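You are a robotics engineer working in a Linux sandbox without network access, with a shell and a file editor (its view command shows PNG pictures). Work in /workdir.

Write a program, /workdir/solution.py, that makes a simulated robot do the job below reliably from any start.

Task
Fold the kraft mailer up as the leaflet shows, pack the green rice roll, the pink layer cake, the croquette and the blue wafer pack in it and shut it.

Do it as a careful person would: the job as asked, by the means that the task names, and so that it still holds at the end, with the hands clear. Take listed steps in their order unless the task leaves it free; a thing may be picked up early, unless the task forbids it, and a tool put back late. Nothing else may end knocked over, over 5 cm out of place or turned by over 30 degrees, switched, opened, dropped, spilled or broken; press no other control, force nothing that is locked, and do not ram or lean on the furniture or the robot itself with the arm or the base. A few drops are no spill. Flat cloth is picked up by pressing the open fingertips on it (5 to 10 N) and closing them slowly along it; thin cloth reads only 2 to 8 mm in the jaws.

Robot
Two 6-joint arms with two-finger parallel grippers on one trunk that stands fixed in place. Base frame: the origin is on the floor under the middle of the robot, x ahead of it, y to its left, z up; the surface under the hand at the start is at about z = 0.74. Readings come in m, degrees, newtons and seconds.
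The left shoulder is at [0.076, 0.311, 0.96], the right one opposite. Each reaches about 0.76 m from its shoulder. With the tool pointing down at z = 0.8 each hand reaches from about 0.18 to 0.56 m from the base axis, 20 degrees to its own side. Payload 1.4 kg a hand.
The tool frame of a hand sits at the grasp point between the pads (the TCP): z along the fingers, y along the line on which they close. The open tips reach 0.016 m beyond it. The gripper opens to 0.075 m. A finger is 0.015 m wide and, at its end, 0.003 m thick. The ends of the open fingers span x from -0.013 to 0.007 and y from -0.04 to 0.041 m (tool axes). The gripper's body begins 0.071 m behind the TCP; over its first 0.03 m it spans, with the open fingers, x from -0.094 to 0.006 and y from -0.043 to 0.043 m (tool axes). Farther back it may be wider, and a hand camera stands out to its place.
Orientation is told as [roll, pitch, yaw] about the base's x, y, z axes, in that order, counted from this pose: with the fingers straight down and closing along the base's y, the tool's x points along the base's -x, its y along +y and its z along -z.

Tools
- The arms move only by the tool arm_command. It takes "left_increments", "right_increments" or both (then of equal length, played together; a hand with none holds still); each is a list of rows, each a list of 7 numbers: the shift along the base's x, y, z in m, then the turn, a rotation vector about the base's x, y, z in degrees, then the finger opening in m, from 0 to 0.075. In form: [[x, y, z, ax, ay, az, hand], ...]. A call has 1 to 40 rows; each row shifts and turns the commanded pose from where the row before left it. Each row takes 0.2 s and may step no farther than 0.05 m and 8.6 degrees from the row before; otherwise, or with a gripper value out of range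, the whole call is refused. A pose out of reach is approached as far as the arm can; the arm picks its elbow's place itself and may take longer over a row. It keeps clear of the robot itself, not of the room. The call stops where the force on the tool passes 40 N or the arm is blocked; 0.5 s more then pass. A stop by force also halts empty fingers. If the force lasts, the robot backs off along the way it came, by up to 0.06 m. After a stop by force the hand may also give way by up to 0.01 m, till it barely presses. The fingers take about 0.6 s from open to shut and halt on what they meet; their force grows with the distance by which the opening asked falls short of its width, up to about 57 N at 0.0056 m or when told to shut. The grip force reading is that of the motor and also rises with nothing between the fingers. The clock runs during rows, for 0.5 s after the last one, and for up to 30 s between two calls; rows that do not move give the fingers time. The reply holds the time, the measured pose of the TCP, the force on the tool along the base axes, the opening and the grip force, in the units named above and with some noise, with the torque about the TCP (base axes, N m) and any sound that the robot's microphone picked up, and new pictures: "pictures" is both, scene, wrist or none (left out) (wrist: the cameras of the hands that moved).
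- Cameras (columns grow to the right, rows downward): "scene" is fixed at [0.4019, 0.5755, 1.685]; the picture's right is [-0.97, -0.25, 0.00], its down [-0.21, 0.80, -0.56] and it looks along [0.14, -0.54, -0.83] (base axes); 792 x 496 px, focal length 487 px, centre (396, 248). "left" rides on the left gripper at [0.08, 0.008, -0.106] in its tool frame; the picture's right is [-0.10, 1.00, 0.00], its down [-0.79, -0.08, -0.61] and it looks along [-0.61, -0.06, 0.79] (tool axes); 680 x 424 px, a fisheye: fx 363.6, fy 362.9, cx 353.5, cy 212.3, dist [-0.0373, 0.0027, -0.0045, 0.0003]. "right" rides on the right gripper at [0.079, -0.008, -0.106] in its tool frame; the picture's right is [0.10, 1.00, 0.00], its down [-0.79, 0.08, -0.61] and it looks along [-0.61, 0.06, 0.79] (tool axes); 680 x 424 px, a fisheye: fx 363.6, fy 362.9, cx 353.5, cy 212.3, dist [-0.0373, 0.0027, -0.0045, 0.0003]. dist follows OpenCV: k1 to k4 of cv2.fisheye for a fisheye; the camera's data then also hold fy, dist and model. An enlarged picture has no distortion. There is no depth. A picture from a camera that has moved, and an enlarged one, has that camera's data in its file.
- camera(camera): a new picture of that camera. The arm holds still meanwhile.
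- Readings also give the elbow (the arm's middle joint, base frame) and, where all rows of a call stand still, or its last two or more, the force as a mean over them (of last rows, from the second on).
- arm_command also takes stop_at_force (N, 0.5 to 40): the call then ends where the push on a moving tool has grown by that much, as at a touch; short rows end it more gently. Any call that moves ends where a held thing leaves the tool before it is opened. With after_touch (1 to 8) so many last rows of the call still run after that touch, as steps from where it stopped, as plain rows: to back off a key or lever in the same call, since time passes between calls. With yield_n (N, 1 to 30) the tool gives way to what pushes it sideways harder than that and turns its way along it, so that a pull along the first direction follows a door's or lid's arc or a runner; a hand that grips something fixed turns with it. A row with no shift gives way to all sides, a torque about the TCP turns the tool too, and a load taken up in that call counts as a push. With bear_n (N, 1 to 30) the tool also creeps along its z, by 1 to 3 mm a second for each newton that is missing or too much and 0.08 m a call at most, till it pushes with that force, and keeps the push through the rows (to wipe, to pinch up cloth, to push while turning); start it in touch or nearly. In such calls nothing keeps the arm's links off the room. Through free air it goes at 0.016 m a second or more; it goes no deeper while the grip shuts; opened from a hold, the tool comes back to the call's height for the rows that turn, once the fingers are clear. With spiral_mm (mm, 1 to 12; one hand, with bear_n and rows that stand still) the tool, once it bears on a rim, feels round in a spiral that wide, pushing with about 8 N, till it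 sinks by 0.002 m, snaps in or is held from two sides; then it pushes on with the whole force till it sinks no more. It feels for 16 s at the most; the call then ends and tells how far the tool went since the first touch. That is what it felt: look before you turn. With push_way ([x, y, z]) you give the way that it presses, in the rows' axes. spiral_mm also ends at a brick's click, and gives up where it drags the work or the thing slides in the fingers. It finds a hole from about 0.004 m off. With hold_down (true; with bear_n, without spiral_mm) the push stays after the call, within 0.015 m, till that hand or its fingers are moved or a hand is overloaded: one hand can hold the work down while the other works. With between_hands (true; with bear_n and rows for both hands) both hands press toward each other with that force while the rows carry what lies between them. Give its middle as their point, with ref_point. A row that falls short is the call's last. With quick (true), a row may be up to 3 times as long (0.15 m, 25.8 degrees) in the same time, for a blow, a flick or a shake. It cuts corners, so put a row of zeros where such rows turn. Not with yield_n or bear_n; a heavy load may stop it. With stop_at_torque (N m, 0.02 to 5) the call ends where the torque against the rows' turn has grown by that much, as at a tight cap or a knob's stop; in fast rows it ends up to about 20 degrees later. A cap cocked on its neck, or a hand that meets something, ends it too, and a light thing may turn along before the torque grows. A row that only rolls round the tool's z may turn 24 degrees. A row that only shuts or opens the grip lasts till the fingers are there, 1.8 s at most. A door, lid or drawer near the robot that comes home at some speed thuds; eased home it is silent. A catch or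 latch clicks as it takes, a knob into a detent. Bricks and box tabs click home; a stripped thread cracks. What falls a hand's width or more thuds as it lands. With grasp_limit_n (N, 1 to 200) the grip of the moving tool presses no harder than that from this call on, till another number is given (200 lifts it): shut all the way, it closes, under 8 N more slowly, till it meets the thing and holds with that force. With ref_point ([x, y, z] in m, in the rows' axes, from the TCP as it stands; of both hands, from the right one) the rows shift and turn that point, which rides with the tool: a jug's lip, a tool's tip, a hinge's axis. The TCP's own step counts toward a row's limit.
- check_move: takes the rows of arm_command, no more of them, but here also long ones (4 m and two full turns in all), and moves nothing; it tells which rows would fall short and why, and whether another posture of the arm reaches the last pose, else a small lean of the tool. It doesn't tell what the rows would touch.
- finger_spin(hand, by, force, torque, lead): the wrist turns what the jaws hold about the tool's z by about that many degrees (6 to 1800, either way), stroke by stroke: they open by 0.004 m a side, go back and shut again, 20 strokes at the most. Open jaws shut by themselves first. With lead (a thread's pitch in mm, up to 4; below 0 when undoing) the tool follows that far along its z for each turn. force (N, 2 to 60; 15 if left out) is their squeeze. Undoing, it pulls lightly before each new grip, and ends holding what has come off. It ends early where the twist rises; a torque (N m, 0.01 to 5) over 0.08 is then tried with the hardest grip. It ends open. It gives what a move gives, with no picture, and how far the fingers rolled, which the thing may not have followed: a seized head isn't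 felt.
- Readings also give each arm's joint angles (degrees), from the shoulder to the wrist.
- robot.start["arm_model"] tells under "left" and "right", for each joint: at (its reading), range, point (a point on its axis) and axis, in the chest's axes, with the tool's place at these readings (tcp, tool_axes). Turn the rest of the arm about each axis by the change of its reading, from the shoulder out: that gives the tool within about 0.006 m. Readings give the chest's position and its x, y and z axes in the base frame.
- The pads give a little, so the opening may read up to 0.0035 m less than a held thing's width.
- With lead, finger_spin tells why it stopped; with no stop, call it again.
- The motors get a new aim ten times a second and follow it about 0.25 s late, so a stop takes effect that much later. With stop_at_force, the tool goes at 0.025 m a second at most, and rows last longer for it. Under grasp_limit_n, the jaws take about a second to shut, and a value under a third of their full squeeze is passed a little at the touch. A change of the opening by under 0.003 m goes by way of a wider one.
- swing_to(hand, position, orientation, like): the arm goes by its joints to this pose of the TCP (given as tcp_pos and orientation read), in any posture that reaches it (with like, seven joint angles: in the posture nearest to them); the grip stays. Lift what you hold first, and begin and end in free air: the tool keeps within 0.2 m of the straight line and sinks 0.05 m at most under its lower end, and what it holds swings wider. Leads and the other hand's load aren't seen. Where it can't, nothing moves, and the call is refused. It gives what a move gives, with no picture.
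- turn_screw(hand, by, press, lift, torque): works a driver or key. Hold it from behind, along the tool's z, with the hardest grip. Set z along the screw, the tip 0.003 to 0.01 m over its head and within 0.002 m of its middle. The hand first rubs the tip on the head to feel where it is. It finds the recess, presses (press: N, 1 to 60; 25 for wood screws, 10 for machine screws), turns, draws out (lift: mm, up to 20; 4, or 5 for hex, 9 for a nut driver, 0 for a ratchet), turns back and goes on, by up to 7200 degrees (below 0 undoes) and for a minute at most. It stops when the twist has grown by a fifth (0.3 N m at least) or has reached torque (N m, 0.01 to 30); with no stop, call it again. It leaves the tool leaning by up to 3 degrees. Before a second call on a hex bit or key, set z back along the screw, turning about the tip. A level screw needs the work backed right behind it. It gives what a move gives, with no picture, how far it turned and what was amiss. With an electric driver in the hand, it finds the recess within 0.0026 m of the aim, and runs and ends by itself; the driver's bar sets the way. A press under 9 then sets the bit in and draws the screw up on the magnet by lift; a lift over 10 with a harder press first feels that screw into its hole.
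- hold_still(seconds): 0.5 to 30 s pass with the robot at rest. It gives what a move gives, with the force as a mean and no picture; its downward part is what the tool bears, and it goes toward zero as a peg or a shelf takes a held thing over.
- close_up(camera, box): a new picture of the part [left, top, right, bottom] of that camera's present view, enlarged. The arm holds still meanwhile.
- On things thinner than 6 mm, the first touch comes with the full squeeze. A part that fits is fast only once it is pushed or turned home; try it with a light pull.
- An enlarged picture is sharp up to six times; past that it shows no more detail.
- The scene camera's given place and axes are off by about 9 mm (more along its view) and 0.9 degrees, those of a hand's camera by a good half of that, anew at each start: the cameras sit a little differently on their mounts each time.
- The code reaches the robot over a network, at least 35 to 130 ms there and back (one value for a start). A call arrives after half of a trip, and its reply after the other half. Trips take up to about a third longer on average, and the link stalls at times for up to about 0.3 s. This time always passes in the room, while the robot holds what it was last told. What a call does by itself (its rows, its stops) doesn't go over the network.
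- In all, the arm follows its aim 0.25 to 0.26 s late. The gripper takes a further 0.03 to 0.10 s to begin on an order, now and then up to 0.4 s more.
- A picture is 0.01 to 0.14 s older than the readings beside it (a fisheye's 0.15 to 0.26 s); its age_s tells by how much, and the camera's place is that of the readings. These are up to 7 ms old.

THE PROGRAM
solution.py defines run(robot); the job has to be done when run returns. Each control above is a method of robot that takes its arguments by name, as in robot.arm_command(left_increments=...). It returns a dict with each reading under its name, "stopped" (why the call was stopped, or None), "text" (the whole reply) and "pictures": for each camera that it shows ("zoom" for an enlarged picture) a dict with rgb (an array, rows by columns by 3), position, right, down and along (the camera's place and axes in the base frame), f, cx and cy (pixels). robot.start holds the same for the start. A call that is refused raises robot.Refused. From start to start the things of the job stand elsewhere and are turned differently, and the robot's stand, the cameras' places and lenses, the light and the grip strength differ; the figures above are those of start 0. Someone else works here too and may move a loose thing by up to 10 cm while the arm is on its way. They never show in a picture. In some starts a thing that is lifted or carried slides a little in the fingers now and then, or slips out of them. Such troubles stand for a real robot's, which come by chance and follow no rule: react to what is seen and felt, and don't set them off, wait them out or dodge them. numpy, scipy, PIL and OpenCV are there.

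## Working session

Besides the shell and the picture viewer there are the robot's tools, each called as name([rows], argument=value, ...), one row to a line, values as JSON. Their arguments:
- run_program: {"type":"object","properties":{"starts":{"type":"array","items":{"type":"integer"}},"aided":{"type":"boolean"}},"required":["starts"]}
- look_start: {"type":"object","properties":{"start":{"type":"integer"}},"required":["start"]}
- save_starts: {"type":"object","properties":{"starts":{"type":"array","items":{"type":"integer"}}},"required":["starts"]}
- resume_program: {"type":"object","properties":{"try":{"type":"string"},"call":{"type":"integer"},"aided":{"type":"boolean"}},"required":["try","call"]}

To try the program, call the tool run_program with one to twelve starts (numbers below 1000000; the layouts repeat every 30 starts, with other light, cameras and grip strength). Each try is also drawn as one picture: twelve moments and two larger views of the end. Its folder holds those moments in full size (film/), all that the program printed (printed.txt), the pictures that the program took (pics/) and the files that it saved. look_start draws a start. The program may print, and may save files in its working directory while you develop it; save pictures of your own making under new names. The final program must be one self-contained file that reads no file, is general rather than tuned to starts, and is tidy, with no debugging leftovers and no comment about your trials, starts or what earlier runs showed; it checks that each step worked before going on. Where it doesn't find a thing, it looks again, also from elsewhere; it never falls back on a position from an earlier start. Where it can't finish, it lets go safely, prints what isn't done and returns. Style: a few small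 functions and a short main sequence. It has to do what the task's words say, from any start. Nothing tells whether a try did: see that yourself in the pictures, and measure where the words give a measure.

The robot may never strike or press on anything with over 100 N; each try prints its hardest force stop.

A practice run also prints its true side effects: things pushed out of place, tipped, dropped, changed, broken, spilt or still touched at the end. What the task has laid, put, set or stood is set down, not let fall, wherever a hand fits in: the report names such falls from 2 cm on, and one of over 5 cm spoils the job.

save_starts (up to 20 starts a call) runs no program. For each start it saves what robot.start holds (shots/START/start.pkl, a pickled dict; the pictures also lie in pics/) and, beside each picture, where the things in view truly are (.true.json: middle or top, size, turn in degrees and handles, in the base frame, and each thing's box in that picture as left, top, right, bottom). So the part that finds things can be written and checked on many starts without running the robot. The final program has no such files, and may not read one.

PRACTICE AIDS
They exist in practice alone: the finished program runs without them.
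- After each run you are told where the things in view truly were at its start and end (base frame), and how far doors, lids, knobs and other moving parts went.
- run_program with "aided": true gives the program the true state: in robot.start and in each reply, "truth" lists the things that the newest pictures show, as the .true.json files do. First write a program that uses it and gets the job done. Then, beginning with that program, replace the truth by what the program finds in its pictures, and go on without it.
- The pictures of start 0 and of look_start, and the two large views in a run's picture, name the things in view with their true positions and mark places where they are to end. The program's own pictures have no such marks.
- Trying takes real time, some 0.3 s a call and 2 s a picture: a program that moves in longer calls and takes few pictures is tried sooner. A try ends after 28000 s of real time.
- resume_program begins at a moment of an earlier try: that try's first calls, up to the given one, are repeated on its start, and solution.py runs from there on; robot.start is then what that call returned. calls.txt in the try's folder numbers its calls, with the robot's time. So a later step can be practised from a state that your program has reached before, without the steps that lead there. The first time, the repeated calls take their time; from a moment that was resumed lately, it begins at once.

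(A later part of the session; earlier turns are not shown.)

```bash
cd /workdir; cat > lg.sh <<'EOF'
#!/bin/bash
# lg.sh RUN_START [from-step] [lines]
sed -n "/^== ${2:-lay_out}/,\$p" /workdir/runs/$1/log.txt | grep -v '^  File\|^    \|^Traceback\|^$' | cut -c1-${4:-190} | head -n ${3:-60}
EOF
chmod +x lg.sh; ./lg.sh 076_start0 turn_round 12; echo; ./lg.sh 076_start22 lay_out 60; echo; ./lg.sh 076_start25 lay_out 32
```

```text
== turn_round 66
  ! 73 stopped in row 20 (right hand): the force on the tool passed its limit at 40 N (the readin 
RETRY turn_round a hand was stopped on its way
  MISS 73 left 0.009 [ 30.  11.  80.  88.  90. -61.]
dev.Failed: a hand was stopped on its way
During handling of the above exception, another exception occurred:
dev.Failed: the left hand cannot reach where it is needed

== lay_out 0
4 l245 r193 s170 0.36 E(470,98,-79) T-E(-2,1,1)
table 0.312 [-0.228, 0.304] 0.017 1
off [-112.9  -71.1    0. ] 80.6
12 l168 r141 s144 0.79 E(386,20,-56) T-E(-0,1,1)
off [-20.7 -14.    0. ] 57.4
20 l152 r144 s120 0.79 E(401,-23,-13) T-E(-0,1,0)
off [ -2.2 -44.4   0. ] 14.8
28 l61 r149 s96 0.81 E(412,-94,6) T-E(-1,1,0)
off [ 5.9 25.2  0. ] -4.2
36 l137 r149 s94 0.80 E(410,-49,-3) T-E(-1,2,1)
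off [ -0.5 -20.1   0. ] 4.3
44 l88 r151 s93 0.81 E(415,-85,6) T-E(-0,2,0)
off [ 2.3 15.9  0. ] -4.2
== crease_front 44
49 r134 0.94 E(417,-87,6) T-E(0,1,0)
scoop 29
scoop 39
scoop 23
scoop 37
scoop 37
scoop 45
scoop 41
scoop 31
70 r103 0.93 E(414,-90,5) T-E(3,4,1)
scoop 0
77 r100 0.92 E(413,-90,5) T-E(4,4,1)
scoop 23
scoop 0
86 r100 0.93 E(413,-91,5) T-E(4,5,1)
scoop 0
93 r99 0.93 E(414,-90,5) T-E(3,4,1)
RETRY crease_front the front wall could not be lifted off the table
99 l161 r102 s113 0.87 E(412,-86,6) T-E(4,2,0)
104 r88 0.89 E(413,-88,5) T-E(4,2,1)
scoop 5
111 r97 0.93 E(413,-88,5) T-E(4,2,1)
scoop 0
118 r99 0.93 E(413,-88,5) T-E(4,2,1)
scoop 0
125 r99 0.93 E(413,-89,5) T-E(4,3,1)
scoop 0
132 r95 0.91 E(413,-88,5) T-E(4,2,1) front 40/41
== raise_back 134
140 l104 0.98 E(413,-84,6) T-E(4,3,1) front 34/41
scoop 1
147 l119 0.95 E(413,-88,6) T-E(3,6,1) back 16/16
151 peek E(413,-88,6) T-E(3,5,1) back 150/16 lid -13/-1 beL -28/-0 beR -28/2 | tip [-1. 13. 30.] aim [-0. 14. 12.] F [-2.  5. 10.]
157 l51 r45 0.99 E(410,-87,7) T-E(6,4,0) back 90/88 lid 0/3 beR -14/-7
== turn_round 157
  ! 164 stopped in row 20 (right hand): the force on the tool passed its limit at 40 N (the readin 
RETRY turn_round a hand was stopped on its way
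  MISS 164 left 0.006 [ 30.   8.  84.  88.  90. -60.]
dev.Failed: a hand was stopped on its way
During handling of the above exception, another exception occurred:
dev.Failed: the left hand cannot reach where it is needed

== lay_out 0
4 l137 r146 s194 0.86 E(342,-190,105) T-E(1,2,-1)
table 0.152 [-0.4, 0.088] -0.156 -1
off [67.7 48.7  0. ] 60.4
12 l148 r226 s202 0.94 E(424,-104,119) T-E(1,-3,-1)
off [-19.1   4.9   0. ] 46.2
20 l176 r199 s219 0.94 E(376,-64,160) T-E(1,-3,-1)
off [-1.1 -9.   0. ] 5.2
== crease_front 20
25 l148 0.87 E(378,-62,160) T-E(2,-2,-1)
scoop 42
scoop 1
34 l85 0.99 E(376,-62,160) T-E(4,-2,-1) front 42/42
== raise_back 36
42 r129 0.98 E(377,-63,160) T-E(4,-6,-2) front 37/41
scoop 1
49 r129 0.97 E(378,-61,160) T-E(3,-7,-2) back 17/17
  ! 50  right hand out of reach, approached as far as the arm can: row 7 (row 7: the arm would meet the robot's body; short by 0.006 m and
  ! 51  right hand out of reach, approached as far as the arm can: row 1 (row 1: the arm would meet the robot's body; short by 0.006 m and
53 peek E(378,-61,160) T-E(3,-7,-2) | tip [ -2. 310.  65.] aim [ -2. 309.  65.] F [ 0. -1.  1.]
  ! 54  right hand out of reach, approached as far as the arm can: row 1 (row 1: the arm would meet the robot's body; short by 0.024 m and
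59 l60 r157 0.48>0.91 JUMP {'y': -8, 'back': -75} E(377,-65,160) T-E(3,-4,-2) tilt13 back 17/8
RETRY raise_back the back wall did not stay up
  MISS 60 right 0.011 [ 12. -23. 112.  88.  91. -79.]
dev.Failed: the back wall did not stay up
During handling of the above exception, another exception occurred:
dev.Failed: the right hand cannot reach where it is needed
```

```bash
cd /workdir; ./lg.sh 076_start29 lay_out 100 170
```

```text
== lay_out 0
4 l217 r232 s130 0.66 E(377,-39,-103) T-E(-2,1,-0)
table 0.216 [-0.328, 0.272] 0.0 -1
off [-52.   43.2   0. ] -77.2
12 l158 r197 s125 0.94 E(320,38,-125) T-E(-2,-0,-0)
off [ 14.2 -14.2   0. ] -55.0
20 l190 r159 s108 0.93 E(356,54,-165) T-E(-3,0,0)
off [ 9.8 30.3  0. ] -14.9
28 l213 r150 s170 0.94 E(380,106,178) T-E(-3,1,0)
off [  2.  -20.5   0. ] 2.3
36 l206 r159 s139 0.94 E(379,70,-177) T-E(-3,0,0)
off [-1.4 16.   0. ] -2.5
== crease_front 36
41 l170 0.98 E(382,76,-177) T-E(-3,0,0)
scoop 35
scoop 33
scoop 38
scoop 36
scoop 35
scoop 37
scoop 34
scoop 36
62 l104 0.99 E(382,75,-177) T-E(-3,1,0)
scoop 33
scoop 34
scoop 33
scoop 33
scoop 33
scoop 35
scoop 34
scoop 33
83 l101 1.00 E(381,75,-177) T-E(-2,1,0)
scoop 34
scoop 32
scoop 34
scoop 1
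96 l83 1.00 E(382,74,-177) T-E(-3,2,0) front 40/40
== raise_back 98
104 r114 0.97 E(382,71,-178) T-E(-2,-1,0) front 34/39
scoop 1
111 r117 0.96 E(381,71,-178) T-E(-1,0,-1) back 16/17
115 peek E(381,71,-178) T-E(-1,0,-1) back 149/17 lid -12/-1 beL -28/1 beR -28/0 | tip [ 2. 12. 28.] aim [ 0. 14. 12.] F [1. 5. 9.]
121 l57 r98 1.00 E(382,72,-179) T-E(-2,-1,1) back 88/87 lid 0/2 beL -13/-4
== turn_round 121
129 r143 0.98 E(433,4,-105) T-E(-2,-1,0) front 78/78 back 84/85 beL -13/-4
134 l214 r178 0.98 E(433,2,-106) T-E(1,-0,-0)
140 l221 0.99 E(426,-2,-90) T-E(-1,-1,0) front 89/90 beR -12/-14
== raise_front 140
148 peek E(426,-2,-90) T-E(28,-3,9) front 64/90 | tip [84. -9.  9.] aim [66.  5. 25.] F [ 4. -8. 16.]
150 r39 0.90>0.93 JUMP {'x': 8, 'yaw': 3} E(441,-4,-84) T-E(13,-1,3) front 51/92 back 80/81 feL -0/-12 feR 0/-28
== first_ears 155
156 l141 0.95 E(448,-4,-83) T-E(2,-3,0) front 88/90 feL -0/-11 feR 0/-29
159 peek E(448,-4,-83) T-E(3,-5,-2) back 73/81 feL -0/-11 beL 163/-13 feR 0/-29 | tip [-53.  55.  19.] aim [-51.  49.  17.] F [-3. -6.  2.]
161 l176 0.97 E(452,-10,-85) T-E(-1,1,-0) feL -0/-11 beL 83/86 feR 0/-27
164 peek E(452,-10,-85) T-E(3,1,-0) feL 172/-11 feR 0/-27 | tip [-50. -48.  24.] aim [-51. -45.  27.] F [2. 6. 0.]
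166 l147 0.99 E(454,-9,-85) T-E(1,0,-0) feL 89/86 feR 0/-27
== second_ears 168
170 l124 r114 0.90 E(474,-8,-83) T-E(1,2,-0) front 51/90
175 r90 0.85 E(475,-8,-83) T-E(0,2,-0) front 51/90 feL 83/85 feR 0/-29
  MISS 175 right 0.014 [   2.   48.   79.   34.   48. -118.]
178 peek E(475,-8,-83) T-E(-7,27,3) front 50/90 | tip [51. 60. 23.] aim [51. 52. 17.] F [ 2. -7.  2.]
180 r99 0.74>0.87 JUMP {'y': 22, 'back ear R': -98} E(471,17,-80) T-E(-3,2,0) front 50/90
  MISS 180 right 0.005 [   5.   37.   98.   26.   49. -118.]
183 peek E(471,17,-80) T-E(-9,23,3) front 50/90 | tip [50. 59. 22.] aim [51. 52. 17.] F [ 1.  2. -2.]
185 r97 0.78>0.88 JUMP {'y': 15, 'back ear R': -98} E(465,36,-77) T-E(-3,4,1) front 50/90
  MISS 185 right 0.009 [   8.   45.   84.   32.   49. -118.]
188 peek E(465,36,-77) T-E(-14,33,3) front 50/90 feR 0/-29 | tip [51. 60. 22.] aim [51. 52. 17.] F [ 2. -5.  1.]
190 r96 0.69>0.90 JUMP {'x': -8, 'y': 30, 'back': -8, 'back ear R': -98} E(454,65,-74) T-E(-3,4,0) front 50/90 feR 0/-30
RETRY second_ears the right back ear did not stay folded
  MISS 191 right 0.006 [   9.   31.  100.   30.   49. -118.]
  MISS 192 right 0.004 [   6.   20.   97.   47.   53. -118.]
196 l192 r162 s124 0.68>0.73 JUMP {'front': -38, 'front ear R': 23} E(453,68,-74) T-E(-2,1,-0)
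198 l188 r162 0.92 E(453,67,-74) T-E(-2,2,-0)
203 r195 0.97 E(454,69,-74) T-E(-2,1,0) front 90/90
  MISS 203 right 0.008 [  12.   55.   67.   39.   49. -118.]
206 peek E(454,69,-74) T-E(-2,6,1) beR 170/-12 | tip [51. 57. 20.] aim [51. 52. 17.] F [ 2. -4.  1.]
208 r99 0.99 E(455,70,-73) T-E(-3,4,0) beR 87/86
211 peek E(455,70,-73) T-E(-3,5,0) feR 171/0 | tip [ 45. -50.  24.] aim [ 51. -44.  26.] F [-1.  8. -0.]
213 r100 1.00 E(454,71,-74) T-E(-2,4,1) feR 88/85
== first_side 213
220 l104 0.79 E(454,73,-73) T-E(-1,2,0) back 89/90 beR 90/90
RETRY first_side the fingers did not catch the left wall
232 l135 r172 s64 0.60>0.66 JUMP {'front': -38} E(452,71,-76) T-E(0,2,1) feL 89/89 oL 3/6 tL 19/-2 feR 84/87
242 l78 0.72 E(457,73,-75) T-E(-1,3,-1) front 52/90
RETRY first_side the fingers did not catch the left wall
254 l162 r166 s77 0.59>0.65 JUMP {'front': -38} E(455,73,-75) T-E(-1,1,-0) tL 25/5 iL -1/9
264 l99 0.72 E(456,78,-75) T-E(3,0,0) front 52/90
RETRY first_side the fingers did not catch the left wall
276 l163 r173 s79 0.58>0.64 JUMP {'front': -38} E(458,77,-74) T-E(-1,1,0) oL 6/11 tL 26/6 iL 0/11
FAILED the fingers did not catch the left wall
```

```bash
cd /workdir; ls; wc -l src/*.py dev.py; cat src/a_geom.py
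```

```text
__pycache__
chk.py
dev.py
hist.py
kin.py
lg.sh
lib.py
mont.py
pics
reach.py
rooms.py
rr.py
runs
shots
solution.py
src
start0
t1.py
t10.py
t11.py
t12.py
t13.py
t14.py
t15.py
t16.py
t17.py
t2.py
t3.py
t4.py
t5.py
t6.py
t7.py
t8.py
t9.py
tmp
tools.py
vis0.py
  137 src/a_geom.py
  138 src/b_card.py
  249 src/c_belief.py
  199 src/d_rig.py
   67 src/e_find.py
   61 src/f_flat.py
  238 src/g_walls.py
  147 src/h_sides.py
  193 src/i_pack.py
  132 src/j_lid.py
   43 src/k_main.py
  162 dev.py
 1766 total
"""Fold the kraft mailer, pack the four snacks in it and shut it.

Lengths on the mailer are in millimetres in its own frame: u along the front wall, v from the
front wall towards the lid, z up from the table. All else is in metres in the robot's base frame.
"""
import re

import cv2
import numpy as np
from scipy.spatial.transform import Rotation

TABLE = 0.74
HANDS = ('left', 'right')
SIDE = {'left': 1, 'right': -1}
AHEAD, LEFT, UP = np.eye(3)
DOWN = np.diag([-1.0, 1.0, -1.0])
TIP = 0.016


class Failed(Exception):
    """A step could not be brought off."""


# ---------------------------------------------------------------- geometry

def turn(vector):
    return Rotation.from_rotvec(np.asarray(vector, float)).as_matrix()


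def spin(axis, degrees):
    axis = np.asarray(axis, float)
    return turn(axis / np.linalg.norm(axis) * np.radians(degrees))


def rotvec(matrix):
    return Rotation.from_matrix(matrix).as_rotvec()


def unit(v):
    v = np.asarray(v, float)
    return v / (np.linalg.norm(v, axis=-1, keepdims=True) + 1e-12)


def wrap(degrees):
    return (degrees + 180.0) % 360.0 - 180.0


def leaning(way, degrees):
    """The direction that leans from the vertical towards a level way by so much."""
    return UP * np.cos(np.radians(degrees)) + unit(way) * np.sin(np.radians(degrees))


def tool_axes(wrist, camera):
    """The tool's axes when, seen from the fingertips, the wrist and the hand camera lie in these directions."""
    z = -unit(wrist)
    x = unit(camera - (camera @ z) * z)
    return np.array([x, np.cross(z, x), z]).T


def project(cam, points):
    d = np.asarray(points) - cam['position']
    x, y, z = d @ cam['right'], d @ cam['down'], d @ cam['along']
    if cam.get('model') == 'fisheye':
        r = np.hypot(x, y) + 1e-12
        t = np.arctan2(r, z)
        scale = t * np.polyval([*cam['dist'][::-1], 1.0], np.minimum(t * t, 2.0)) / r
    else:
        scale = 1.0 / np.maximum(z, 1e-3)
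    return np.stack([cam['cx'] + cam['f'] * x * scale, cam['cy'] + cam.get('fy', cam['f']) * y * scale], -1)


def rays(cam, pixels):
    pixels = np.asarray(pixels, float)
    x = (pixels[..., 0] - cam['cx']) / cam['f']
    y = (pixels[..., 1] - cam['cy']) / cam.get('fy', cam['f'])
    z = np.ones_like(x)
    if cam.get('model') == 'fisheye':
        t = d = np.hypot(x, y) + 1e-12
        for _ in range(8):
            t = d / np.polyval([*cam['dist'][::-1], 1.0], t * t)
        x, y, z = x / d * np.sin(t), y / d * np.sin(t), np.cos(t)
    return unit(np.stack([x, y, z], -1) @ np.array([cam['right'], cam['down'], cam['along']]))


def on_plane(cam, pixels, z):
    d = rays(cam, pixels)
    return cam['position'] + d * ((z - cam['position'][2]) / np.minimum(d[..., 2:], -1e-3))


def sample(image, pixels):
    """Bilinear values of a picture at pixel places of any shape; zero outside it."""
    xy = np.asarray(pixels, np.float32)
    flat = xy.reshape(-1, 2) - 0.5
    flat = np.concatenate([flat, np.zeros((-len(flat) % 512 or 512, 2), np.float32)]).reshape(-1, 512, 2)
    values = cv2.remap(image, flat, None, cv2.INTER_LINEAR, borderMode=cv2.BORDER_CONSTANT)
    return values.reshape((-1,) + image.shape[2:])[:xy.size // 2].reshape(xy.shape[:-1] + image.shape[2:])


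class Chain:
    """The kinematics of one arm."""
    JOINTS = [0, 1, 3, 4, 5, 6]

    def __init__(self, model, chest):
        self.zero = np.radians(model['at'])[self.JOINTS]
        self.limits = np.radians(model['range'])[self.JOINTS]
        self.limits[2, 0] = np.radians(15)
        self.points = np.array(model['point'])[self.JOINTS] + chest
        self.axes = unit(np.array(model['axis'])[self.JOINTS])
        self.tcp = np.array(model['tcp']) + chest
        self.tool = Rotation.from_matrix(np.array(model['tool_axes']).T).as_matrix()

    def forward(self, q):
        """TCP, tool axes, and a point on and the direction of each joint's axis."""
        R, t, points, axes = np.eye(3), np.zeros(3), [], []
        for point, axis, r in zip(self.points, self.axes, turn(self.axes * (q - self.zero)[:, None])):
            points.append(R @ point + t)
            axes.append(R @ axis)
            t, R = R @ (point - r @ point) + t, R @ r
        return R @ self.tcp + t, R @ self.tool, np.array(points), np.array(axes)

    def jacobian(self, q, point):
        _, _, points, axes = self.forward(q)
        return np.vstack([np.cross(axes, point - points).T, axes.T])

    def inverse(self, p, R, q):
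        """Joint angles for a pose, searched from q, and by how far they miss it."""
        for _ in range(50):
            p0, R0, points, axes = self.forward(q)
            error = np.r_[p - p0, 0.2 * rotvec(R @ R0.T)]
            if np.linalg.norm(error) < 2e-5:
                break
            J = np.vstack([np.cross(axes, p0 - points).T, 0.2 * axes.T])
            step = np.linalg.solve(J.T @ J + 1e-4 * np.eye(6), J.T @ error)
            q = np.clip(q + step * min(1.0, 0.4 / (np.abs(step).max() + 1e-12)), *self.limits.T)
        return q, np.linalg.norm(error)
```

```bash
cd /workdir; cat src/b_card.py src/c_belief.py
```

```text
# ---------------------------------------------------------------- the mailer

def mirrored(half):
    return half + [(-u, v) for u, v in half[::-1] if u]


def die_cut():
    """Each panel's parent, a point on its crease, the way it points from there, and its outline."""
    panels = {
        'base': (None, (0, 0), (0, 1), mirrored([(91.7, -58), (91.7, 58)])),
        'front': ('base', (0, -58), (0, -1),
                  mirrored([(0, -108.5), (5, -109.5), (9.2, -113.6), (11, -118.9), (89.4, -118.9), (89.4, -58)])),
        'back': ('base', (0, 58), (0, 1), mirrored([(89.4, 58), (89.4, 120)])),
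        'lid': ('back', (0, 120), (0, 1), mirrored([(83.3, 120), (83.3, 233.8)])),
        'tuck': ('lid', (0, 233.8), (0, 1),
                 mirrored([(79.5, 233.8), (79.5, 267), (78, 276.5), (72.6, 284.6), (65.9, 289.1), (58.2, 290.7)])),
    }
    ear = [(89.4, 59.7), (139, 59.7), (142.8, 64), (142.8, 101.7), (118, 115.8), (89.4, 117.8)]
    for s, side in ((-1, 'L'), (1, 'R')):
        for name, parent, outline in (
                ('front ear', 'front', [(u, -v) for u, v in ear]),
                ('back ear', 'back', ear),
                ('outer', 'base', [(91.7, -58), (153.7, -58), (153.7, 58), (91.7, 58)]),
                ('top', 'outer ' + side, [(153.7, -55.5), (158.6, -55.3), (158.6, 55.3), (153.7, 55.5)]),
                ('inner', 'top ' + side, [(158.6, -55.3), (218.2, -52.3), (218.2, -41), (220.2, -40), (220.2, -21),
                                          (218.2, -20), (218.2, 20), (220.2, 21), (220.2, 40), (218.2, 41),
                                          (218.2, 52.3), (158.6, 55.3)]),
                ('wing', 'lid', [(83.3, 122.2), (92, 123.3), (100.4, 127), (110.2, 134), (121, 145.4),
                                 (129.2, 156.4), (137.3, 169.5), (137.3, 209.5), (83.3, 229.5)])):
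            panels[f'{name} {side}'] = (parent, (s * outline[0][0], 0), (s, 0), [(s * u, v) for u, v in outline])
    return panels


PANELS = die_cut()
NAMES = list(PANELS)
CREASES = NAMES[1:]
HALF_CARD = 0.0008
HUB = (0, 56)


def rim_samples(step=6.0):
    """Points along every panel's rim in the flat blank, their outward directions, and their panels."""
    points, normals, owners = [], [], []
    for k, (_, _, _, outline) in enumerate(PANELS.values()):
        corners = np.array(outline, float)
        sense = np.sign(cv2.contourArea(corners.astype(np.float32), True))
        for a, b in zip(corners, np.roll(corners, -1, 0)):
            n = int(np.linalg.norm(b - a) / step + 0.4)
            for i in range(n):
                points.append([*(a + (b - a) * (i + 0.5) / n), 0.0])
                normals.append(sense * unit([b[1] - a[1], a[0] - b[0], 0.0]))
                owners.append(k)
    return np.array(points) / 1000, np.array(normals), np.array(owners)


def panel_map():
    """The number of the panel at each half millimetre of the flat blank, or -1."""
    image = np.full((1200, 1200), -1, np.int16)
    for k, (_, _, _, outline) in enumerate(PANELS.values()):
        cv2.fillPoly(image, [np.round((np.array(outline) + 300) * 2).astype(np.int32)], k)
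    return image


def lineage():
    """Which creases carry which panels."""
    table = np.zeros((len(NAMES), len(CREASES)), bool)
    for k, name in enumerate(NAMES):
        while name != 'base':
            table[k, CREASES.index(name)] = True
            name = PANELS[name][0]
    return table


RIM, RIM_OUT, RIM_PANEL = rim_samples()
PANEL_MAP = panel_map()
CARRIES = lineage()


class Card:
    """The mailer at a given place (x, y, yaw) with given crease angles, in radians."""

    def __init__(self, state):
        self.origin = np.array([state[0], state[1], TABLE])
        self.yaw = np.degrees(state[2])
        self.axes = turn(UP * state[2])
        self.angle = dict(zip(CREASES, np.degrees(state[3:])))
        R, t, self.pivots, self.hinges = [self.axes], [self.origin + UP * HALF_CARD], [], []
        for name, angle in zip(CREASES, state[3:]):
            parent, point, way, _ = PANELS[name]
            k = NAMES.index(parent)
            point, axis = np.array([*point, 0.0]) / 1000, np.array([way[1], -way[0], 0.0])
            r = turn(axis * angle)
            self.pivots.append(R[k] @ point + t[k])
            self.hinges.append(R[k] @ axis)
            R.append(R[k] @ r)
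            t.append(self.pivots[-1] - R[-1] @ point)
        self.R, self.t = np.array(R), np.array(t)

    def at(self, u, v, z):
        return self.origin + self.axes @ np.array([u, v, z]) / 1000

    def way(self, u, v):
        return self.axes @ unit([u, v, 0])

    def local(self, point):
        return 1000 * (point - self.origin) @ self.axes

    def near(self, x, y, yaw):
        return np.linalg.norm(self.origin[:2] - [x, y]) < 0.03 and abs(wrap(self.yaw - yaw)) < 10

    def on(self, panel, u, v, lift=0.0):
        """Where a point of the flat blank now is; lift is towards the panel's inner face."""
        k = NAMES.index(panel)
        return self.R[k] @ np.array([u, v, lift]) / 1000 + self.t[k]

    def rim(self):
        R = self.R[RIM_PANEL]
        return (np.einsum('nij,nj->ni', R, RIM) + self.t[RIM_PANEL], np.einsum('nij,nj->ni', R, RIM_OUT), R[:, :, 2])

    def hit(self, eye, directions):
        """The first panel that each ray meets (-1 for none), and how far off."""
        eyes = np.einsum('kji,kj->ki', self.R, eye - self.t)
        d = np.einsum('kji,nj->kni', self.R, directions)
        reach = -eyes[:, None, 2] / np.where(np.abs(d[..., 2]) < 1e-9, 1e-9, d[..., 2])
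        cell = np.clip((eyes[:, None, :2] + reach[..., None] * d[..., :2]) * 2000 + 600.5, 0, 1199).astype(int)
        inside = (PANEL_MAP[cell[..., 1], cell[..., 0]] == np.arange(len(NAMES))[:, None]) & (reach > 0)
        reach = np.where(inside, reach, np.inf)
        return np.where(inside.any(0), reach.argmin(0), -1), reach.min(0)

    def motion(self, points, panels):
        """How points of the given panels move with the place and with each crease."""
        J = np.zeros((len(points), 3 + len(CREASES), 3))
        J[:, 0, 0] = J[:, 1, 1] = 1.0
        J[:, 2] = np.cross(UP, points - self.origin)
        J[:, 3:] = np.cross(self.hinges, points[:, None] - np.array(self.pivots)) * CARRIES[panels][..., None]
        return J


# ---------------------------------------------------------------- seeing

def warmth(rgb):
    """How much redder than blue each pixel is, and how bright."""
    image = cv2.GaussianBlur(rgb.astype(np.float32), (0, 0), 0.8)
    return (image[..., 0] - image[..., 2]) / (image[..., 0] + image[..., 2] + 40), image.mean(2)


def finger_apex(picture, guess, zoom=4, half=48):
    """The pixel at the very end of the dark finger near the guessed pixel, or None."""
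    x0, y0 = int(guess[0] - half), int(guess[1] - half)
    grey = picture['rgb'][y0:y0 + 2 * half + 20, x0:x0 + 2 * half].astype(np.float32).max(2)
    grey = cv2.resize(cv2.GaussianBlur(grey, (0, 0), 0.6), None, fx=zoom, fy=zoom, interpolation=cv2.INTER_CUBIC)
    level = 0.6 * np.percentile(grey, 3) + 0.4 * np.percentile(grey, 70)
    for _ in range(2):
        dark = cv2.morphologyEx((grey < level).astype(np.uint8), cv2.MORPH_OPEN, np.ones((2 * zoom, 2 * zoom)))
        n, labels, stats, _ = cv2.connectedComponentsWithStats(dark)
        blobs = [k for k in range(1, n) if 6 * zoom < stats[k, 1] < len(grey) - 12 * zoom
                 and stats[k, 1] + stats[k, 3] == len(grey)]
        if not blobs:
            return None
        ys, xs = np.nonzero(labels == max(blobs, key=lambda k: stats[k, 4]))
        top = ys.min()
        x = xs[ys < top + 3 * zoom].mean()
        beyond = grey[top - 6 * zoom:top - 3 * zoom, max(0, int(x) - 4 * zoom):int(x) + 4 * zoom]
        level = 0.5 * (grey[top + 6 * zoom, int(x)] + np.median(beyond))
    return np.array([x0 + (x + 0.5) / zoom, y0 + top / zoom])


class Belief:
    """One Kalman filter for the errors of both arms and all cameras, and for the mailer's place and creases.

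    Each joint has a fixed error, one that drifts as it turns, and play that trails its last motion.
    A posture is an array of two rows: the joints' readings, and the side (-1 to 1) their play is on.
    """
    FIXED = {'left': slice(0, 6), 'right': slice(24, 30)}
    DRIFT = {'left': slice(6, 12), 'right': slice(30, 36)}
    PLAY = {'left': slice(12, 18), 'right': slice(36, 42)}
    MOUNT = {'left': slice(18, 24), 'right': slice(42, 48), 'scene': slice(48, 54)}
    CARD = slice(54, 57 + len(CREASES))
    DRIFT_SD = np.radians([0.5, 0.4, 0.4, 0.5, 0.5, 0.5])
    STRIDE = np.r_[0.03, 0.03, np.radians([12] + [30] * len(CREASES))]

    def __init__(self, chains):
        self.chains = chains
        self.x = np.zeros(self.CARD.stop)
        sd = np.full(len(self.x), 1e-3)
        for hand in HANDS:
            sd[self.FIXED[hand]] = np.radians([1.0, 1.5, 1.5, 2.0, 2.0, 2.0])
            sd[self.DRIFT[hand]] = self.DRIFT_SD
            self.x[self.PLAY[hand]], sd[self.PLAY[hand]] = np.radians(0.2), np.radians(0.15)
            sd[self.MOUNT[hand]] = [0.005] * 3 + [0.009] * 3
        sd[self.MOUNT['scene']] = [0.01] * 3 + [0.014] * 3
        self.P = np.diag(sd ** 2)
        self.seen_from = {}
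        self.table_edge = 0.1

    def card(self, x=None):
        return Card((self.x if x is None else x)[self.CARD])

    def index(self, crease):
        return self.CARD.start + 3 + CREASES.index(crease)

    def loosen(self, mm, degrees):
        """The mailer may have been shifted and turned by about so much, and its creases may have eased a little."""
        k = np.arange(self.CARD.start, self.CARD.stop)
        self.P[k, k] += np.r_[mm / 1000, mm / 1000, np.radians([degrees] + [0.7] * len(CREASES))] ** 2

    def expect(self, crease, degrees, give):
        k = self.index(crease)
        self.x[k], self.P[k], self.P[:, k] = np.radians(degrees), 0.0, 0.0
        self.P[k, k] = np.radians(give) ** 2

    def doubt(self, crease, degrees):
        self.P[self.index(crease), self.index(crease)] += np.radians(degrees) ** 2

    def kept(self, hand, q):
        """How much of each joint's changing error still holds at q."""
        moved = np.abs(q - self.seen_from.get(hand, q))
        return np.exp(-0.5 * (moved / 0.9) ** 2 - moved / 6.0)

    def advance(self, hand, q):
        keep, k = 0.995 * self.kept(hand, q), self.DRIFT[hand]
        self.x[k] *= keep
        self.P[k] *= keep[:, None]
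        self.P[:, k] *= keep
        self.P[k, k] += np.diag(self.DRIFT_SD ** 2 * (1 - keep ** 2))
        self.seen_from[hand] = q

    def joint_error(self, hand, posture, x=None):
        x = self.x if x is None else x
        return x[self.FIXED[hand]] + self.kept(hand, posture[0]) * x[self.DRIFT[hand]] - posture[1] * x[self.PLAY[hand]]

    def correction(self, hand, posture, x=None):
        """The rigid motion that takes the hand from where it is read to where it truly is."""
        p0, R0, _, _ = self.chains[hand].forward(posture[0])
        p1, R1, _, _ = self.chains[hand].forward(posture[0] + self.joint_error(hand, posture, x))
        R = R1 @ R0.T
        return R, p1 - R @ p0

    def camera(self, picture, x=None):
        """The picture with its camera's true pose, and how that pose changes with the state."""
        x = self.x if x is None else x
        name, posture = picture['camera'], picture.get('posture')
        axes = np.array([picture['right'], picture['down'], picture['along']]).T
        mount = x[self.MOUNT[name]]
        position, axes = picture['position'] + axes @ mount[:3], axes @ turn(mount[3:])
        J = np.zeros((6, len(x)))
        if name in HANDS:
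            R, t = self.correction(name, posture, x)
            position, axes = R @ position + t, R @ axes
            J[:, self.FIXED[name]] = J[:, self.DRIFT[name]] = self.chains[name].jacobian(posture[0], position)
            J[:, self.PLAY[name]] = -J[:, self.FIXED[name]] * posture[1]
        J[:, self.MOUNT[name]] = np.kron(np.eye(2), axes)
        return dict(picture, position=position, right=axes[:, 0], down=axes[:, 1], along=axes[:, 2]), J

    def calibrate_mount(self, picture, tcp, tool, opening):
        """Find the hand camera's place on the gripper from both fingertips in its picture."""
        k = self.MOUNT[picture['camera']]
        tips = tcp + np.array([[0.0055, s * (opening / 2 + 0.0016), 0.0155] for s in (-1, 1)]) @ tool.T
        axes = np.array([picture['right'], picture['down'], picture['along']]).T

        def pixels(mount):
            right, down, along = (axes @ turn(mount[3:])).T
            return project(dict(picture, position=picture['position'] + axes @ mount[:3],
                                right=right, down=down, along=along), tips).ravel()

        found = [finger_apex(picture, guess) for guess in pixels(self.x[k]).reshape(2, 2)]
        if found[0] is None or found[1] is None:
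            return False
        x, J = self.x, np.zeros((4, len(self.x)))
        for _ in range(3):
            J[:, k] = np.array([pixels(x[k] + d) - pixels(x[k]) for d in 1e-5 * np.eye(6)]).T / 1e-5
            surprise = np.ravel(found) - pixels(x[k]) + J @ (x - self.x)
            S = J @ self.P @ J.T + 0.4 ** 2 * np.eye(4)
            gain = self.P @ J.T @ np.linalg.inv(S)
            x = self.x + gain @ surprise
        if surprise @ np.linalg.solve(S, surprise) > 25:
            return False
        self.x, self.P = x, self.P - gain @ J @ self.P
        return True

    def outline(self, picture, x):
        """The mailer's outline in a picture: pixels, outward normals, and their rates of change with the state."""
        cam, Jcam = self.camera(picture, x)
        card = self.card(x)
        points, out, faces = card.rim()
        sight = unit(points - cam['position'])
        away = unit(np.cross(sight, np.cross(out, faces)))
        away *= np.sign(np.sum(away * out, 1))[:, None]
        points = points + HALF_CARD * faces * np.sign(np.sum(away * faces, 1))[:, None]
        pixels = project(cam, points)
        height, width = picture['rgb'].shape[:2]
        keep = (np.abs(pixels - [width / 2, height / 2]) < [width / 2 - 3, height / 2 - 3]).all(1)
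        keep &= sight @ cam['along'] > 0.3
        for gap in (0.001, 0.003):
            keep &= card.hit(cam['position'], unit(points + gap * away - cam['position']))[0] < 0
        points, pixels, away, panels = points[keep], pixels[keep], away[keep], RIM_PANEL[keep]
        rate = np.stack([project(cam, points + d) - pixels for d in 1e-5 * np.eye(3)], -1) / 1e-5
        along = unit(np.einsum('nij,nj->ni', rate, np.cross(out, faces)[keep]))
        normal = along[:, ::-1] * [1, -1]
        normal *= np.sign(np.einsum('ni,nij,nj->n', normal, rate, away))[:, None]
        G = np.einsum('ni,nij->nj', normal, rate)
        J = -np.hstack([G, np.cross(points - cam['position'], G)]) @ Jcam
        J[:, self.CARD] = np.einsum('nkj,nj->nk', card.motion(points, panels), G)
        return pixels, normal, J, panels

    def update(self, pictures, unsure=()):
        """Fit the state to pictures, searching widely for the mailer's place and for the creases that are unsure."""
        views = [(picture, *warmth(picture['rgb'])) for picture in pictures]
        for picture in pictures:
            if picture['camera'] in HANDS:
                self.advance(picture['camera'], picture['posture'][0])
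        x, P = self.x.copy(), self.P.copy()
        for view in views:
            self.fit_edges(*view)
        jump = self.better_overlap(views, [0, 1, 2] + [3 + CREASES.index(crease) for crease in unsure])
        if jump.any():
            x[self.CARD] = self.x[self.CARD] + jump
            P[self.CARD, self.CARD] += np.diag(((jump != 0) * self.STRIDE / 4) ** 2)
            self.x, self.P = x, P
            self.loosen(4, 2)
            for view in views:
                self.fit_edges(*view)

    def votes(self, picture, warm, light):
        """The picture's camera, and at every fourth pixel how much speaks for card there rather than for table."""
        cam, warm, light = self.camera(picture)[0], warm[2::4, 2::4], light[2::4, 2::4]
        x, y, _ = on_plane(cam, np.indices(warm.shape)[::-1].transpose(1, 2, 0) * 4 + 2.5, TABLE).transpose(2, 0, 1)
        kraft = (warm > 0.09) & (light > 45) & (np.abs(x - self.table_edge - 0.23) < 0.22) & (np.abs(y) < 0.5)
        return cam, (kraft * 1.0 - ((warm < -0.01) & (light > 70))) / max(kraft.sum(), 600)

    def better_overlap(self, views, free):
        """The change in these entries of the mailer's state that makes it cover the kraft in the pictures best."""
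        ballots = [self.votes(*view) for view in views]

        def score(jump):
            rim, total = Card(self.x[self.CARD] + jump).rim()[0], 0.0
            for cam, votes in ballots:
                pixels = np.clip(np.round(project(cam, rim) / 4 - 0.6), -500, 500).astype(np.int32)
                mask = np.zeros(votes.shape, np.uint8)
                for k in range(len(NAMES)):
                    cv2.fillPoly(mask, [pixels[RIM_PANEL == k]], 1)
                total += votes[mask > 0].sum() / len(ballots)
            return total - 0.02 * jump[:3].any() - 0.008 * np.count_nonzero(jump[3:]) - 0.003 * np.abs(jump / self.STRIDE).sum()

        steps = [size * row for row in np.diag(self.STRIDE)[free] for size in (-3, -2, -1, -0.5, -0.25, 0.25, 0.5, 1, 2, 3)]
        jump = np.zeros_like(self.STRIDE)
        best = score(jump)
        first = best  #D
        for _ in range(12):
            scores = [score(jump + step) for step in steps]
            if max(scores) <= best:
                break
            jump, best = jump + steps[np.argmax(scores)], max(scores)
        self.overlap = first, best, jump  #D
        return jump

    def fit_edges(self, picture, warm, light):
        """Fit the state to the edges between card and table near the expected outline."""
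        x, spread = self.x, self.P
        information = np.linalg.inv(self.P)
        for tolerance in (6.0, 4.0, 2.5, 1.5, 1.0, 0.8):
            pixels, normal, J, panels = self.outline(picture, x)
            if len(pixels) < 10:
                return
            reach = np.minimum(2.5 * np.sqrt(np.einsum('ni,ij,nj->n', J, spread, J)) + 2 * tolerance, 70)
            steps = np.arange(-int(reach.max()) - 5, int(reach.max()) + 5.5, 0.5)
            line = pixels[:, None] + steps[None, :, None] * normal[:, None]
            w, lit = sample(warm, line), sample(light, line) > 45
            edge = (w[:, 6:-10] - w[:, 10:-6]) * (lit[:, :-16] & lit[:, 16:] & (w[:, :-16] > 0.09) & (w[:, 16:] < 0.02))
            steps = steps[8:-8]
            edge *= np.abs(steps) <= reach[:, None]
            peak = (edge[:, 1:-1] >= edge[:, :-2]) & (edge[:, 1:-1] > edge[:, 2:]) & (edge[:, 1:-1] > 0.04)
            nearest = np.where(peak, np.abs(steps[1:-1]), np.inf).argmin(1) + 1
            ok = peak.any(1)
            if ok.sum() < 10:
                return
            offset, Jk = steps[nearest][ok], J[ok]
            step = np.zeros_like(x)
            for scale in np.geomspace(max(np.median(np.abs(offset)), tolerance), tolerance, 6):
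                weight = 1 / (1 + ((offset - Jk @ step) / scale) ** 2) ** 2 / (1.5 * scale) ** 2
                spread = np.linalg.inv(information + (Jk.T * weight) @ Jk)
                step = spread @ (Jk.T @ (weight * offset) - information @ (x - self.x))
            x = x + step
        self.x, self.P = x, (spread + spread.T) / 2
        self.trace[picture['camera']] = (pixels, pixels[ok] + offset[:, None] * normal[ok], np.abs(offset - Jk @ step) < 2)  #D
```

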